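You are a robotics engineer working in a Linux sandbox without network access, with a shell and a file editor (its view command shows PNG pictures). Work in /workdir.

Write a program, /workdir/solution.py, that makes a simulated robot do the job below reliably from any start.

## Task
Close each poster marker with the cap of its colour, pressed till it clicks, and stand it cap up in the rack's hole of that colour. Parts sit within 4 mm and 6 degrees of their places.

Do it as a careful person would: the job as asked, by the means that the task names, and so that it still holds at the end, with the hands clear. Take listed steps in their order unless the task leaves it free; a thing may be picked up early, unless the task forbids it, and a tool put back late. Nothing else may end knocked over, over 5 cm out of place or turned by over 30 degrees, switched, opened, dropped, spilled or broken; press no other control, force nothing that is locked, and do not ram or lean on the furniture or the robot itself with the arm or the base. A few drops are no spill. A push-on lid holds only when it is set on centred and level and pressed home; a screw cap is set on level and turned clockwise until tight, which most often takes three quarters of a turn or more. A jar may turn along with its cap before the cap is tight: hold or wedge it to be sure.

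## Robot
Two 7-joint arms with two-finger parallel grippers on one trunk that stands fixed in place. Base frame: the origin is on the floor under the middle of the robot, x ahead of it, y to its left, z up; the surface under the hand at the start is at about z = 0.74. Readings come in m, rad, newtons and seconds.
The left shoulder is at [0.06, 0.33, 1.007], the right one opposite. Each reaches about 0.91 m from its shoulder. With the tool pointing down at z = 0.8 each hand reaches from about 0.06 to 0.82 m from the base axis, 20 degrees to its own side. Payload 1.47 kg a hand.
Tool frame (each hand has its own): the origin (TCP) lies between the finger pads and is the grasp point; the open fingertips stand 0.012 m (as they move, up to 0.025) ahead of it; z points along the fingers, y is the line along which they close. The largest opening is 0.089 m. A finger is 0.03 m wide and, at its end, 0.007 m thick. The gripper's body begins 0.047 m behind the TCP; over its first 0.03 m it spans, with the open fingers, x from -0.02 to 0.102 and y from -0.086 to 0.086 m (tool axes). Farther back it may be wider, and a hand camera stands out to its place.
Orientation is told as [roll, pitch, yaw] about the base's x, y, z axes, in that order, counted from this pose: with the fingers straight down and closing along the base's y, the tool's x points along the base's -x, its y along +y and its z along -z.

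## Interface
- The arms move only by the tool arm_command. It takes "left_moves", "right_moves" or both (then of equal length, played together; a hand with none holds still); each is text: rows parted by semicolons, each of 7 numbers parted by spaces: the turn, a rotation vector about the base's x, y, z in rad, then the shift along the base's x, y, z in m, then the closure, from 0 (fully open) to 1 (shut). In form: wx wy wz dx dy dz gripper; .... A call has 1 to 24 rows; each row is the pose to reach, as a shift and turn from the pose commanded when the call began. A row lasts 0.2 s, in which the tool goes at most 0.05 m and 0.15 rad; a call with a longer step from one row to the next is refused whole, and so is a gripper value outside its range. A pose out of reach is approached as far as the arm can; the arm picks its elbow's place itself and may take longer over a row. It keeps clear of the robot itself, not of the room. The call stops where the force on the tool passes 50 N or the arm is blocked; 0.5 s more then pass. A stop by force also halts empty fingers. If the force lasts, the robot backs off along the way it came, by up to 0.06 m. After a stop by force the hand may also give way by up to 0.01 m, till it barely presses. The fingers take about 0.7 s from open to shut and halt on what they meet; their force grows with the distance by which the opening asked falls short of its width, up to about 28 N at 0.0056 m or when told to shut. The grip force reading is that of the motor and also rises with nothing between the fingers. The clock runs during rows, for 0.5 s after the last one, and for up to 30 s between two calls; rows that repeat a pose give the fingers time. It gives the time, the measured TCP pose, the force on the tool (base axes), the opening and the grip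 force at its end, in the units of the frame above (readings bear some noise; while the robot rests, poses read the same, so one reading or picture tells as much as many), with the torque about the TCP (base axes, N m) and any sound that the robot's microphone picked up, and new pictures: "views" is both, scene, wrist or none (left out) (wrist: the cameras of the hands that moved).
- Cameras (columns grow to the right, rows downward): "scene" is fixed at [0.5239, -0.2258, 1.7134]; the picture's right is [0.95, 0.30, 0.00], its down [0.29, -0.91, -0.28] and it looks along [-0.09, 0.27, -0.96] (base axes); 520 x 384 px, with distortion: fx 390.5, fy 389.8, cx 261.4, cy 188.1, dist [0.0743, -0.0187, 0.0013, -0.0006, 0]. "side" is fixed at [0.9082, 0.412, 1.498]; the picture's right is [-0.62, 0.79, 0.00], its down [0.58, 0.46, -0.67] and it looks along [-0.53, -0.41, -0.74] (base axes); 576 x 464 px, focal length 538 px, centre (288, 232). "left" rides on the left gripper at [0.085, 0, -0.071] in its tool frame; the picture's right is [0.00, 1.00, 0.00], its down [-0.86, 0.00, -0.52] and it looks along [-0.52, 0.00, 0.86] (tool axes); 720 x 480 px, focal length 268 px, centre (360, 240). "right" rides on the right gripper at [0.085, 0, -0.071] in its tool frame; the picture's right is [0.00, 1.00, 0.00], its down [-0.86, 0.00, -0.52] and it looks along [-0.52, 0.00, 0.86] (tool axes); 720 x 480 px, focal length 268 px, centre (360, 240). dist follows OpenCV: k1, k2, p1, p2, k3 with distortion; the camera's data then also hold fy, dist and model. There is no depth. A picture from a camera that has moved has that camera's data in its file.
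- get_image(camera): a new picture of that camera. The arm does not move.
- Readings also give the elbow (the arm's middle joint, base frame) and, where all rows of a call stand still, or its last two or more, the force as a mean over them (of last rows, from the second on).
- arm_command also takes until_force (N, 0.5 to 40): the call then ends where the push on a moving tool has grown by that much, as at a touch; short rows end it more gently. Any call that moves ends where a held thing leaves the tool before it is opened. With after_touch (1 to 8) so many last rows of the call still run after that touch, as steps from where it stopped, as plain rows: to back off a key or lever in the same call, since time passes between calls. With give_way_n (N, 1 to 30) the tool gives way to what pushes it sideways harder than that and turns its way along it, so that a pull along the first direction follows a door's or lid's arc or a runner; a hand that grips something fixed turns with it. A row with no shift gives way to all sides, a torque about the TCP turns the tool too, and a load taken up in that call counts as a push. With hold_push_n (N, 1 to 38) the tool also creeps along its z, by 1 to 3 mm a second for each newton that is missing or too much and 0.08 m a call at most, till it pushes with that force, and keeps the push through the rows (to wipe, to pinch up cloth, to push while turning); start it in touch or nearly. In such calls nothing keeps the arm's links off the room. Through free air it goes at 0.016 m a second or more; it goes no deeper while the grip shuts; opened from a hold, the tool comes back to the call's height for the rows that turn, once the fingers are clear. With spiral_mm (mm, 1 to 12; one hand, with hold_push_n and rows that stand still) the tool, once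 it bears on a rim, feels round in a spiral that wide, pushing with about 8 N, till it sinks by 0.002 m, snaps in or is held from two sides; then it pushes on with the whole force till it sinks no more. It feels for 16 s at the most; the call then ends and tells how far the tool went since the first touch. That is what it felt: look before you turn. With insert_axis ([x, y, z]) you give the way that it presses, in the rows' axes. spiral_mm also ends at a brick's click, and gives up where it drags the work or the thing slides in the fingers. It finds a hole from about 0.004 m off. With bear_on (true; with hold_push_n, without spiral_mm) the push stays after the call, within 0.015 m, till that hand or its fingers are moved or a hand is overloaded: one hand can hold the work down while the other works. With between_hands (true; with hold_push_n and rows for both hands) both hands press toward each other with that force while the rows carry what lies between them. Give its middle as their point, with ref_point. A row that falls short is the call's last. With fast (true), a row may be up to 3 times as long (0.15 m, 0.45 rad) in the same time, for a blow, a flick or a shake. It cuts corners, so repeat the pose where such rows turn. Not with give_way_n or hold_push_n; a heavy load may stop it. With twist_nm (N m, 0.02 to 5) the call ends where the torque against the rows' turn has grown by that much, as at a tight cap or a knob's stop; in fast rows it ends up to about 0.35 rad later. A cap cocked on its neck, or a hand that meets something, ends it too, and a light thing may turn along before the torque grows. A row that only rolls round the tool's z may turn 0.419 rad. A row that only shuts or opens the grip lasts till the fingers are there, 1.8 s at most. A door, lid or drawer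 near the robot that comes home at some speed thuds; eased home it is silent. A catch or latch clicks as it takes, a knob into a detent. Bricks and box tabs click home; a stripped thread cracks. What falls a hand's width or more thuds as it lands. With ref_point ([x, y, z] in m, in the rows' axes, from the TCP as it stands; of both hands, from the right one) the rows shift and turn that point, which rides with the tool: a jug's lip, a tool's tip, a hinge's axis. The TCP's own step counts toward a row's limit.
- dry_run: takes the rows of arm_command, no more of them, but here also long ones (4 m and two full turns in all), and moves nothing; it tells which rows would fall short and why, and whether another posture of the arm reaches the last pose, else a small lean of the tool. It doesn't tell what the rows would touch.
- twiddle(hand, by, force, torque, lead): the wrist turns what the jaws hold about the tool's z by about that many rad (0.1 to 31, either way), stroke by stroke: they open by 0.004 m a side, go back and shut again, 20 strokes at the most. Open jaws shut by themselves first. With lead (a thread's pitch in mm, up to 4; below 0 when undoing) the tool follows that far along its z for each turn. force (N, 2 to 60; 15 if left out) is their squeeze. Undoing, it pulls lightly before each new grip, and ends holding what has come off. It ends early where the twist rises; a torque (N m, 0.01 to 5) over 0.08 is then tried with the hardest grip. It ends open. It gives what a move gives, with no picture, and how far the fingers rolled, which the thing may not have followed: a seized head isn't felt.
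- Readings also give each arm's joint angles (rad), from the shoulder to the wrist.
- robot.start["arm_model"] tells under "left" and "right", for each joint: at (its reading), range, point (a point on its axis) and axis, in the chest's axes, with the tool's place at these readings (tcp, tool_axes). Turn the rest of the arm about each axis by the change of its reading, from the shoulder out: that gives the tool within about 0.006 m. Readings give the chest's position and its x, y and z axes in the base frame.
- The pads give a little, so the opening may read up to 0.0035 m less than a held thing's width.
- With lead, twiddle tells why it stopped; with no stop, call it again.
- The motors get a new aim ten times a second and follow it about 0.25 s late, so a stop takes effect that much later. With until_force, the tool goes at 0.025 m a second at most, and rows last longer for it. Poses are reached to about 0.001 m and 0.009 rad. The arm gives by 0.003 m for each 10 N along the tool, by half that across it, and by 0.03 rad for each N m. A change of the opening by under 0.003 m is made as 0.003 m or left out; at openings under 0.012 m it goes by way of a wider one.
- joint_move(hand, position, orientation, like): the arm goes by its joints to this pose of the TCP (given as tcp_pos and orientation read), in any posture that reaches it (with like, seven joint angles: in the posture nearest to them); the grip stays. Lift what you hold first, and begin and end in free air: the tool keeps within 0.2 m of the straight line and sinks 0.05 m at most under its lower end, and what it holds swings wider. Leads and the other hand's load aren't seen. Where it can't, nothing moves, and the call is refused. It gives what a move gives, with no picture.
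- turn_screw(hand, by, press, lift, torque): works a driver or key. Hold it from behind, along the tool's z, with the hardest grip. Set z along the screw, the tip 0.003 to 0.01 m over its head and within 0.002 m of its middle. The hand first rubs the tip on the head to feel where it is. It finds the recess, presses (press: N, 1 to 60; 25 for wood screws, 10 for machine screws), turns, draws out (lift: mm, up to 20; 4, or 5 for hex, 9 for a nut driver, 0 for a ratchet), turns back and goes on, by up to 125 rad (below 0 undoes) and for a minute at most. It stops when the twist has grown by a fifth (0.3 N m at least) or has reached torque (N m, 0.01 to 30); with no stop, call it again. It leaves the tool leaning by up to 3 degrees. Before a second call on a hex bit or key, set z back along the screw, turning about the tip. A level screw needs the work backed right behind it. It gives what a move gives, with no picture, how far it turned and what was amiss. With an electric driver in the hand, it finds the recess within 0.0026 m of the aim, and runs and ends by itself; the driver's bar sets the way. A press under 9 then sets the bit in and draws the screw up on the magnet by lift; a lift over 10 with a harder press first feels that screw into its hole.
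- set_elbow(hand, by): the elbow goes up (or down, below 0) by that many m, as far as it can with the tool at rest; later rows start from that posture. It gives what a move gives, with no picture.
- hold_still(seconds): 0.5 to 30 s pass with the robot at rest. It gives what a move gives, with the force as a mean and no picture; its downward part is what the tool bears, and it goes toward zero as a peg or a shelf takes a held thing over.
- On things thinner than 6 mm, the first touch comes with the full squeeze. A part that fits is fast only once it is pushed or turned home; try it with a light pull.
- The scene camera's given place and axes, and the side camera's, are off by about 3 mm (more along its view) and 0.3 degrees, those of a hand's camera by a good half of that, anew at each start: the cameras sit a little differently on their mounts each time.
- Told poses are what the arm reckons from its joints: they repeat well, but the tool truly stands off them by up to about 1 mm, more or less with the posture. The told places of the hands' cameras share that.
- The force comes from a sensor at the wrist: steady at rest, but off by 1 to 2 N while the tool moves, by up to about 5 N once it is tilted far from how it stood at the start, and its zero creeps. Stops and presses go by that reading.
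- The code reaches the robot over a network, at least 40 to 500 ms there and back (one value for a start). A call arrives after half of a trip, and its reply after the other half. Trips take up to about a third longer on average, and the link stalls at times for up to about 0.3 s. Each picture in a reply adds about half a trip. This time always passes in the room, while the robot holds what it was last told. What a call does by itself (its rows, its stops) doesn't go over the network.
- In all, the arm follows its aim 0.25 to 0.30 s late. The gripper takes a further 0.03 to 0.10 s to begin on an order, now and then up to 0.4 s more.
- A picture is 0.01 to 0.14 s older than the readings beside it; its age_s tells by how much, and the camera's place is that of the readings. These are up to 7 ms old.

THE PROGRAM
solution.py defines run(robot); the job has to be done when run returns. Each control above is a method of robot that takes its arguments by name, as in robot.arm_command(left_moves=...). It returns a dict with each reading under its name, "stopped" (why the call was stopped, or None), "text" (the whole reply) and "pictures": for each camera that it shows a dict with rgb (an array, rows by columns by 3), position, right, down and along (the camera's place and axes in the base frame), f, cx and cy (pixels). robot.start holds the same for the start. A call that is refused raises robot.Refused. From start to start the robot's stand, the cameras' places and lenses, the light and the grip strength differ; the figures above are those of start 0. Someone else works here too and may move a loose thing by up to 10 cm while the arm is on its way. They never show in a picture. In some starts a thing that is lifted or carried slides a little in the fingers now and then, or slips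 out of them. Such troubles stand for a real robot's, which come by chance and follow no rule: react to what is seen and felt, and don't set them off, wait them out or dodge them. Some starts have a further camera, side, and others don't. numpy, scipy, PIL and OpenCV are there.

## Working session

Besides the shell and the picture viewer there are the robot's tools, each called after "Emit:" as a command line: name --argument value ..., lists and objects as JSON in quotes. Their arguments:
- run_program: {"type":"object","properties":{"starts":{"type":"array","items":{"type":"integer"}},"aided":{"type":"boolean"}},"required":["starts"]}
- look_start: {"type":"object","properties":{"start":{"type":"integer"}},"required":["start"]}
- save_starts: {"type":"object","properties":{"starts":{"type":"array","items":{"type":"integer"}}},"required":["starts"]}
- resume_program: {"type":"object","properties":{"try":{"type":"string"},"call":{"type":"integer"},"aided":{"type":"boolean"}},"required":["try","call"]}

Start 0 reads:
time: 0.0
left_tcp_pos: [0.3987, 0.2349, 1.1049]
left_orientation: [0.0, 0.0, 0.0]
left_ft_force: [0.0, 0.0, 0.0]
left_moment: [0.0, 0.0, 0.0]
left_opening: 0.0888
left_grip_force: 0.1
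left_joint angles: [0.654, -0.44, -0.288, 2.049, -0.12, 1.517, -2.742]
left_elbow: [0.006, 0.39, 1.294]
right_tcp_pos: [0.3831, -0.0803, 1.0941]
right_orientation: [0.0, 0.0, 0.0]
right_ft_force: [0.0, 0.0, 0.0]
right_moment: [0.0, 0.0, 0.0]
right_opening: 0.0888
right_grip_force: 0.0
right_joint angles: [0.773, -0.236, -0.099, 1.923, -0.023, 1.452, -2.463]
right_elbow: [0.051, -0.3459, 1.304]
chest position: [-0.0001, -0.0001, 1.007]
chest axes: [[1.0, 0.0004, 0.0], [-0.0004, 1.0, 0.0], [0.0, 0.0, 1.0]]
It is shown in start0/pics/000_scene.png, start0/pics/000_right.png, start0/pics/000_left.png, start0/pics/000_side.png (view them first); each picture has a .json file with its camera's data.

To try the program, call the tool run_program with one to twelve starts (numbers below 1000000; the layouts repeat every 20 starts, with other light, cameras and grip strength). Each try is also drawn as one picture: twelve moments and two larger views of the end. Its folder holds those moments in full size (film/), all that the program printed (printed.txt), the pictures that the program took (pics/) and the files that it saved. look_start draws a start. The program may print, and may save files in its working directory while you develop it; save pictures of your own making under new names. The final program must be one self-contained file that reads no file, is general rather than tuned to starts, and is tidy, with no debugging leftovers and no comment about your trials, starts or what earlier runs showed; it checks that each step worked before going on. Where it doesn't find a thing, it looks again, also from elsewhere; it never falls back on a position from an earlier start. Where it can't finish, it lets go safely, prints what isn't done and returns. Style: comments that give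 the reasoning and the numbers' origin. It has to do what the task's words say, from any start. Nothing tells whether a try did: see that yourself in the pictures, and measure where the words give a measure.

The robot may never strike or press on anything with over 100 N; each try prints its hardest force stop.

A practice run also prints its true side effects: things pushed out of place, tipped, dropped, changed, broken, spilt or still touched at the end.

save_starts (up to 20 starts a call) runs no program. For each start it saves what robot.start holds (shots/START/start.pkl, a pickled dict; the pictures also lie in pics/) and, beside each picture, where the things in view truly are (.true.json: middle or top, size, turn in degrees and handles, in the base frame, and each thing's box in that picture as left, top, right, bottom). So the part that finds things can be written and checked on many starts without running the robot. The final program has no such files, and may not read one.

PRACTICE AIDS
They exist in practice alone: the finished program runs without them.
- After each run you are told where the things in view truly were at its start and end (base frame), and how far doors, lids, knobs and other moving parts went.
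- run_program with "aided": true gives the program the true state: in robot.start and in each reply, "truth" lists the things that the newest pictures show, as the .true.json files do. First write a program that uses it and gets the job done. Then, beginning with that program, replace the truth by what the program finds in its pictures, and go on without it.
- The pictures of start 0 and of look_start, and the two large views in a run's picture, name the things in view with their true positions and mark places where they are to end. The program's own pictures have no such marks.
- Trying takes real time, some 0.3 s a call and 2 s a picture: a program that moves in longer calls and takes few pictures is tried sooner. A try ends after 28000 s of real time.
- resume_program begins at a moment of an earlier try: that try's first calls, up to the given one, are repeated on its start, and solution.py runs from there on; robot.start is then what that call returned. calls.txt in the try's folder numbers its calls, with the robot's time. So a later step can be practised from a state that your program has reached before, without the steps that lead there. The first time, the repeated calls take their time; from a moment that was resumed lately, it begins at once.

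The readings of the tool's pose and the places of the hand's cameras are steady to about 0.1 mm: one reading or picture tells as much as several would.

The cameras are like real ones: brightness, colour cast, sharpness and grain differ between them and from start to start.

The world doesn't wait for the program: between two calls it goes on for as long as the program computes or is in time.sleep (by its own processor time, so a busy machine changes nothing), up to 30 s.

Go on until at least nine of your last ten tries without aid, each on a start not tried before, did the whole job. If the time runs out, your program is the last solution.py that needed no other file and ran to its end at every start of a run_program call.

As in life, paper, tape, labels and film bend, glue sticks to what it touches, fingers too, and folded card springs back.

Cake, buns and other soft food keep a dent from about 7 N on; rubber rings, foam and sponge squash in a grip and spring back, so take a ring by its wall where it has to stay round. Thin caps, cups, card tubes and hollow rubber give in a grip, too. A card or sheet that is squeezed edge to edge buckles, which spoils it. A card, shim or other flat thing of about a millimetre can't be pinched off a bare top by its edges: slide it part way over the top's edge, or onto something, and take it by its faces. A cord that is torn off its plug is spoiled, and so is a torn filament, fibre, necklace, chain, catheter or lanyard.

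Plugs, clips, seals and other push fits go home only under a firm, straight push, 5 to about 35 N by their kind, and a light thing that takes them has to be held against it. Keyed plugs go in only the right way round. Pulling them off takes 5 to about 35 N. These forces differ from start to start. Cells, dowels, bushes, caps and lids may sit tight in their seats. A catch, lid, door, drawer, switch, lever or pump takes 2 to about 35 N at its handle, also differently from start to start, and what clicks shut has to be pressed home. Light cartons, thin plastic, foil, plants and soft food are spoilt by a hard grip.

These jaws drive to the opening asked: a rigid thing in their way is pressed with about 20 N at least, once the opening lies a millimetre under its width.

```bash
cd /workdir; ls -laR . | head -50; cat start0/pics/*.json; nproc; python3 --version
```

```text
.:
total 16
drwxr-xr-x  4 agent agent 4096 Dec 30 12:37 .
drwxr-xr-x 22 root  root  4096 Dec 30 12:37 ..
drwxr-xr-x  2 agent agent 4096 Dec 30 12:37 pics
drwxr-xr-x  3 agent agent 4096 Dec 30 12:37 start0

./pics:
total 8
drwxr-xr-x 2 agent agent 4096 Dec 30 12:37 .
drwxr-xr-x 4 agent agent 4096 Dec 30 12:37 ..

./start0:
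total 12
drwxr-xr-x 3 agent agent 4096 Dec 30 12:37 .
drwxr-xr-x 4 agent agent 4096 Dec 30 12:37 ..
drwxr-xr-x 2 agent agent 4096 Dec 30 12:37 pics

./start0/pics:
total 1564
drwxr-xr-x 2 agent agent   4096 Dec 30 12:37 .
drwxr-xr-x 3 agent agent   4096 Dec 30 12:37 ..
-rw-r--r-- 1 agent agent    192 Jan  1  1970 000_left.json
-rw-r--r-- 1 agent agent 449184 Jan  1  1970 000_left.png
-rw-r--r-- 1 agent agent    195 Jan  1  1970 000_right.json
-rw-r--r-- 1 agent agent 460637 Jan  1  1970 000_right.png
-rw-r--r-- 1 agent agent    275 Jan  1  1970 000_scene.json
-rw-r--r-- 1 agent agent 303583 Jan  1  1970 000_scene.png
-rw-r--r-- 1 agent agent    196 Jan  1  1970 000_side.json
-rw-r--r-- 1 agent agent 355498 Jan  1  1970 000_side.png
{"position": [0.3131, 0.2349, 1.1748], "right": [0.0, 1.0, 0.0008], "down": [0.8562, -0.0004, 0.5168], "along": [0.5168, 0.0007, -0.8562], "f": 268.3, "cx": 360.0, "cy": 240.0, "age_s": 0.106}{"position": [0.2975, -0.0802, 1.1651], "right": [0.0002, 1.0, 0.0013], "down": [0.8561, -0.0008, 0.5168], "along": [0.5168, 0.001, -0.8561], "f": 268.3, "cx": 360.0, "cy": 240.0, "age_s": 0.112}{"position": [0.5239, -0.2258, 1.7134], "right": [0.9531, 0.3026, 0.0], "down": [0.2902, -0.914, -0.2836], "along": [-0.0858, 0.2703, -0.959], "f": 390.5, "cx": 261.4, "cy": 188.1, "fy": 389.8, "dist": [0.0743, -0.0187, 0.0013, -0.0006, 0], "model": "radial", "age_s": 0.104}{"position": [0.9082, 0.412, 1.498], "right": [-0.6168, 0.7871, 0.0], "down": [0.5842, 0.4578, -0.6702], "along": [-0.5275, -0.4134, -0.7422], "f": 537.6, "cx": 288.0, "cy": 232.0, "age_s": 0.101}2
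Python 3.13.15
```

View /workdir/start0/pics/000_scene.png

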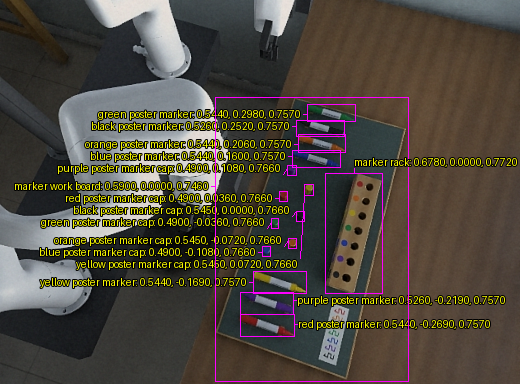

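View /workdir/start0/pics/000_right.png

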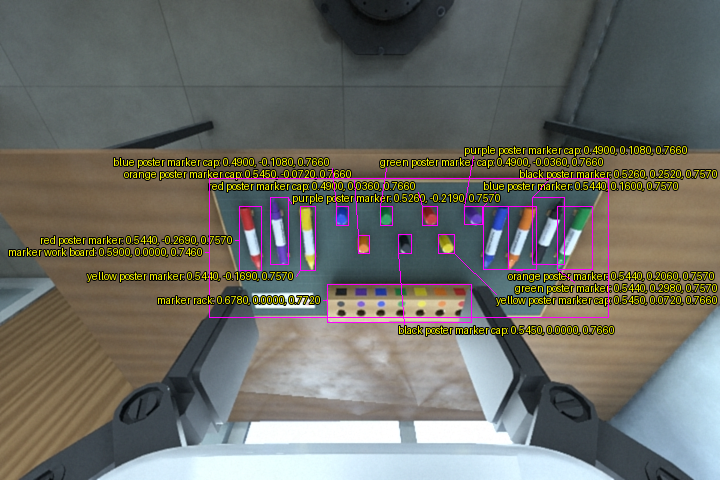

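View /workdir/start0/pics/000_left.png

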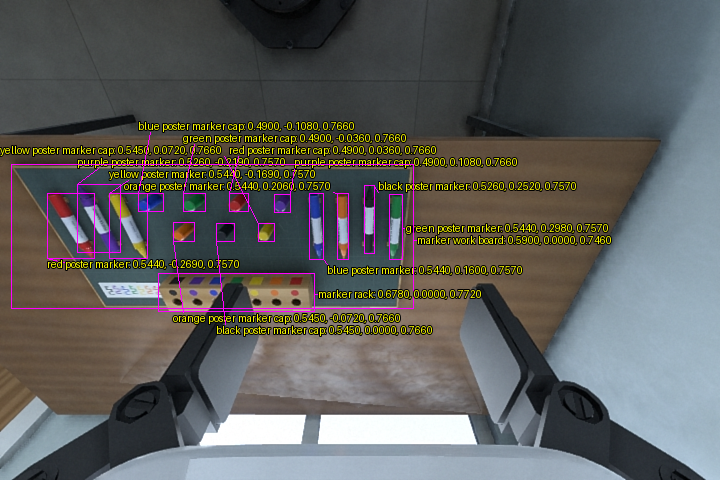

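View /workdir/start0/pics/000_side.png

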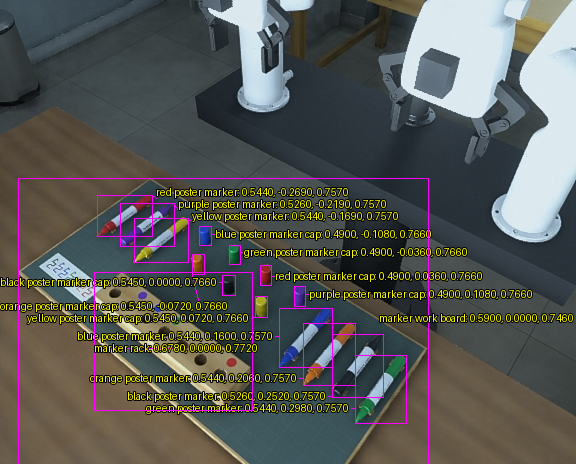

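Emit:
save_starts --starts '[0,1,2,3,4,5,6,7,8,9,10,11,12,13,14,15,16,17,18,19]'

```text
shots/0: start.pkl, pics/000_scene.true.json, pics/000_right.true.json, pics/000_left.true.json, pics/000_side.true.json
shots/1: start.pkl, pics/000_scene.true.json, pics/000_right.true.json, pics/000_left.true.json, pics/000_side.true.json
shots/2: start.pkl, pics/000_scene.true.json, pics/000_right.true.json, pics/000_left.true.json, pics/000_side.true.json
shots/3: start.pkl, pics/000_scene.true.json, pics/000_right.true.json, pics/000_left.true.json, pics/000_side.true.json
shots/4: start.pkl, pics/000_scene.true.json, pics/000_right.true.json, pics/000_left.true.json, pics/000_side.true.json
shots/5: start.pkl, pics/000_scene.true.json, pics/000_right.true.json, pics/000_left.true.json, pics/000_side.true.json
shots/6: start.pkl, pics/000_scene.true.json, pics/000_right.true.json, pics/000_left.true.json, pics/000_side.true.json
shots/7: start.pkl, pics/000_scene.true.json, pics/000_right.true.json, pics/000_left.true.json, pics/000_side.true.json
shots/8: start.pkl, pics/000_scene.true.json, pics/000_right.true.json, pics/000_left.true.json, pics/000_side.true.json
shots/9: start.pkl, pics/000_scene.true.json, pics/000_right.true.json, pics/000_left.true.json, pics/000_side.true.json
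shots/10: start.pkl, pics/000_scene.true.json, pics/000_right.true.json, pics/000_left.true.json, pics/000_side.true.json
shots/11: start.pkl, pics/000_scene.true.json, pics/000_right.true.json, pics/000_left.true.json, pics/000_side.true.json
shots/12: start.pkl, pics/000_scene.true.json, pics/000_right.true.json, pics/000_left.true.json, pics/000_side.true.json
shots/13: start.pkl, pics/000_scene.true.json, pics/000_right.true.json, pics/000_left.true.json, pics/000_side.true.json
shots/14: start.pkl, pics/000_scene.true.json, pics/000_right.true.json, pics/000_left.true.json, pics/000_side.true.json
shots/15: start.pkl, pics/000_scene.true.json, pics/000_right.true.json, pics/000_left.true.json, pics/000_side.true.json
shots/16: start.pkl, pics/000_scene.true.json, pics/000_right.true.json, pics/000_left.true.json, pics/000_side.true.json
shots/17: start.pkl, pics/000_scene.true.json, pics/000_right.true.json, pics/000_left.true.json, pics/000_side.true.json
shots/18: start.pkl, pics/000_scene.true.json, pics/000_right.true.json, pics/000_left.true.json, pics/000_side.true.json
shots/19: start.pkl, pics/000_scene.true.json, pics/000_right.true.json, pics/000_left.true.json, pics/000_side.true.json
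```

```bash
cd /workdir; ls shots/0 shots/0/pics; cat shots/0/pics/000_scene.true.json; echo; python3 -c "
import pickle
d=pickle.load(open('shots/0/start.pkl','rb'))
for k,v in d.items():
    if k=='pictures':
        for c,p in v.items(): print(c,{a:(b if a!='rgb' else b.shape) for a,b in p.items()})
    else: print(k,repr(v))
"
```

```text
shots/0:
pics
start.pkl

shots/0/pics:
000_left.json
000_left.png
000_left.true.json
000_right.json
000_right.png
000_right.true.json
000_scene.json
000_scene.png
000_scene.true.json
000_side.json
000_side.png
000_side.true.json
{"time_s": 0.0, "things": [{"name": "red poster marker", "centre": [0.544, -0.269, 0.757], "size": [0.016, 0.016, 0.128], "yaw": 90.0, "tilt": 90, "foot_top_z": [0.748, 0.765], "box": [240, 314, 294, 336]}, {"name": "orange poster marker", "centre": [0.544, 0.206, 0.757], "size": [0.016, 0.016, 0.128], "yaw": 90.0, "tilt": 90, "foot_top_z": [0.748, 0.765], "box": [298, 134, 345, 152]}, {"name": "yellow poster marker", "centre": [0.544, -0.169, 0.757], "size": [0.016, 0.016, 0.128], "yaw": 90.0, "tilt": 90, "foot_top_z": [0.748, 0.765], "box": [253, 271, 306, 293]}, {"name": "green poster marker", "centre": [0.544, 0.298, 0.757], "size": [0.016, 0.016, 0.128], "yaw": 90.0, "tilt": 90, "foot_top_z": [0.748, 0.765], "box": [307, 104, 355, 121]}, {"name": "blue poster marker", "centre": [0.544, 0.16, 0.757], "size": [0.016, 0.016, 0.128], "yaw": 90.0, "tilt": 90, "foot_top_z": [0.748, 0.765], "box": [292, 150, 340, 167]}, {"name": "purple poster marker", "centre": [0.526, -0.219, 0.757], "size": [0.016, 0.016, 0.128], "yaw": 90.0, "tilt": 90, "foot_top_z": [0.748, 0.765], "box": [240, 292, 293, 314]}, {"name": "black poster marker", "centre": [0.526, 0.252, 0.757], "size": [0.016, 0.016, 0.128], "yaw": 90.0, "tilt":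 90, "foot_top_z": [0.748, 0.765], "box": [296, 120, 344, 136]}, {"name": "red poster marker cap", "centre": [0.49, 0.036, 0.766], "size": [0.018, 0.018, 0.034], "yaw": 90.0, "tilt": 0, "foot_top_z": [0.749, 0.783], "box": [279, 191, 287, 201]}, {"name": "orange poster marker cap", "centre": [0.545, -0.072, 0.766], "size": [0.018, 0.018, 0.034], "yaw": 90.0, "tilt": 0, "foot_top_z": [0.749, 0.783], "box": [288, 238, 296, 248]}, {"name": "yellow poster marker cap", "centre": [0.545, 0.072, 0.766], "size": [0.018, 0.018, 0.034], "yaw": 90.0, "tilt": 0, "foot_top_z": [0.749, 0.783], "box": [304, 184, 313, 195]}, {"name": "green poster marker cap", "centre": [0.49, -0.036, 0.766], "size": [0.018, 0.018, 0.034], "yaw": 90.0, "tilt": 0, "foot_top_z": [0.749, 0.783], "box": [271, 218, 278, 228]}, {"name": "blue poster marker cap", "centre": [0.49, -0.108, 0.766], "size": [0.018, 0.018, 0.034], "yaw": 90.0, "tilt": 0, "foot_top_z": [0.749, 0.783], "box": [262, 246, 270, 256]}, {"name": "purple poster marker cap", "centre": [0.49, 0.108, 0.766], "size": [0.018, 0.018, 0.034], "yaw": 90.0, "tilt": 0, "foot_top_z": [0.749, 0.783], "box": [287, 165, 296, 175]}, {"name": "black poster marker cap", "centre": [0.545, 0.0, 0.766], "size": [0.018, 0.018, 0.034], "yaw": 90.0, "tilt": 0, "foot_top_z": [0.749, 0.783], "box": [296, 211, 304, 221]}, {"name": "marker work board", "centre": [0.59, 0.0, 0.746], "size": [0.64, 0.31, 0.012], "yaw": -90.0, "tilt": 0, "foot_top_z": [0.74, 0.752], "box": [215, 97, 408, 381]}, {"name": "marker rack", "centre": [0.678, 0.0, 0.772], "size": [0.28, 0.06, 0.046], "yaw": -90.0, "tilt": 0, "foot_top_z": [0.749, 0.795], "box": [325, 173, 382, 293]}]}
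stopped None
text 'time: 0.0\nleft_tcp_pos: [0.3987, 0.2349, 1.1049]\nleft_orientation: [0.0, 0.0, 0.0]\nleft_ft_force: [0.0, 0.0, 0.0]\nleft_moment: [0.0, 0.0, 0.0]\nleft_opening: 0.0888\nleft_grip_force: 0.1\nleft_joint angles: [0.654, -0.44, -0.288, 2.049, -0.12, 1.517, -2.742]\nleft_elbow: [0.006, 0.39, 1.294]\nright_tcp_pos: [0.3831, -0.0803, 1.0941]\nright_orientation: [0.0, 0.0, 0.0]\nright_ft_force: [0.0, 0.0, 0.0]\nright_moment: [0.0, 0.0, 0.0]\nright_opening: 0.0888\nright_grip_force: 0.0\nright_joint angles: [0.773, -0.236, -0.099, 1.923, -0.023, 1.452, -2.463]\nright_elbow: [0.051, -0.3459, 1.304]\nchest position: [-0.0001, -0.0001, 1.007]\nchest axes: [[1.0, 0.0004, 0.0], [-0.0004, 1.0, 0.0], [0.0, 0.0, 1.0]]'
time 0.0
left_tcp_pos [0.3987, 0.2349, 1.1049]
left_orientation [0.0, 0.0, 0.0]
left_ft_force [0.0, 0.0, 0.0]
left_moment [0.0, 0.0, 0.0]
left_opening 0.0888
left_grip_force 0.1
left_joint angles [0.654, -0.44, -0.288, 2.049, -0.12, 1.517, -2.742]
left_elbow [0.006, 0.39, 1.294]
right_tcp_pos [0.3831, -0.0803, 1.0941]
right_orientation [0.0, 0.0, 0.0]
right_ft_force [0.0, 0.0, 0.0]
right_moment [0.0, 0.0, 0.0]
right_opening 0.0888
right_grip_force 0.0
right_joint angles [0.773, -0.236, -0.099, 1.923, -0.023, 1.452, -2.463]
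right_elbow [0.051, -0.3459, 1.304]
chest position [-0.0001, -0.0001, 1.007]
chest axes [[1.0, 0.0004, 0.0], [-0.0004, 1.0, 0.0], [0.0, 0.0, 1.0]]
scene {'position': array([ 0.5239, -0.2258,  1.7134]), 'right': array([0.9531, 0.3026, 0.    ]), 'down': array([ 0.2902, -0.914 , -0.2836]), 'along': array([-0.0858,  0.2703, -0.959 ]), 'f': 390.5, 'cx': 261.4, 'cy': 188.1, 'fy': 389.8, 'dist': array([ 0.0743, -0.0187,  0.0013, -0.0006,  0.    ]), 'model': 'radial', 'age_s': 0.104, 'rgb': (384, 520, 3)}
right {'position': array([ 0.2975, -0.0802,  1.1651]), 'right': array([2.0e-04, 1.0e+00, 1.3e-03]), 'down': array([ 8.561e-01, -8.000e-04,  5.168e-01]), 'along': array([ 0.5168,  0.001 , -0.8561]), 'f': 268.3, 'cx': 360.0, 'cy': 240.0, 'age_s': 0.112, 'rgb': (480, 720, 3)}
left {'position': array([0.3131, 0.2349, 1.1748]), 'right': array([0.e+00, 1.e+00, 8.e-04]), 'down': array([ 8.562e-01, -4.000e-04,  5.168e-01]), 'along': array([ 5.168e-01,  7.000e-04, -8.562e-01]), 'f': 268.3, 'cx': 360.0, 'cy': 240.0, 'age_s': 0.106, 'rgb': (480, 720, 3)}
side {'position': array([0.9082, 0.412 , 1.498 ]), 'right': array([-0.6168,  0.7871,  0.    ]), 'down': array([ 0.5842,  0.4578, -0.6702]), 'along': array([-0.5275, -0.4134, -0.7422]), 'f': 537.6, 'cx': 288.0, 'cy': 232.0, 'age_s': 0.101, 'rgb': (464, 576, 3)}
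arm_model {'left': {'at': [0.65432, -0.43982, -0.28798, 2.04902, -0.1213, 1.51687, -2.74261], 'range': [[-3.05433, 3.05433], [-2.02458, 2.05949], [-3.05433, 3.05433], [-0.05236, 3.15905], [-3.05433, 3.05433], [-1.65806, 3.10669], [-3.05433, 3.05433]], 'point': [[0.06, 0.33, 0.0], [0.06, 0.33, 0.0], [-0.039, 0.4059, 0.2651], [0.0062, 0.39, 0.2866], [0.3289, 0.2642, 0.3448], [0.3289, 0.2642, 0.3448], [0.3989, 0.2346, 0.2478]], 'axis': [[0.0, 0.0, -1.0], [0.6087, 0.7934, 0.0], [0.3378, -0.2591, -0.9049], [0.3797, 0.9172, -0.1209], [-0.9201, 0.388, 0.0541], [0.3885, 0.9214, -0.0001], [0.0003, 0.0, 1.0]], 'slides': [False, False, False, False, False, False, False], 'tcp': [0.3988, 0.2346, 0.098], 'tool_axes': [[-1.0, 0.0, 0.0003], [0.0, 1.0, 0.0], [-0.0003, 0.0, -1.0]]}, 'right': {'at': [0.77248, -0.23562, -0.09948, 1.92265, -0.02286, 1.45299, -2.46301], 'range': [[-3.05433, 3.05433], [-2.02458, 2.05949], [-3.05433, 3.05433], [-0.05236, 3.15905], [-3.05433, 3.05433], [-1.65806, 3.10669], [-3.05433, 3.05433]], 'point': [[0.06, -0.33, 0.0], [0.06, -0.33, 0.0], [0.011, -0.3777, 0.2849], [0.051, -0.346, 0.2971], [0.324, -0.1282, 0.3339], [0.324, -0.1282, 0.3339], [0.3832, -0.0805, 0.2369]], 'axis': [[0.0, 0.0, 1.0], [-0.698, 0.7161, 0.0], [-0.1671, -0.1629, 0.9724], [-0.6254, 0.78, 0.0232], [0.7731, 0.6234, -0.1172], [-0.6276, 0.7785, 0.0004], [0.0, 0.0006, -1.0]], 'slides': [False, False, False, False, False, False, False], 'tcp': [0.3832, -0.0804, 0.0871], 'tool_axes': [[-1.0, 0.0, 0.0], [0.0, 1.0, 0.0006], [0.0, 0.0006, -1.0]]}}
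```

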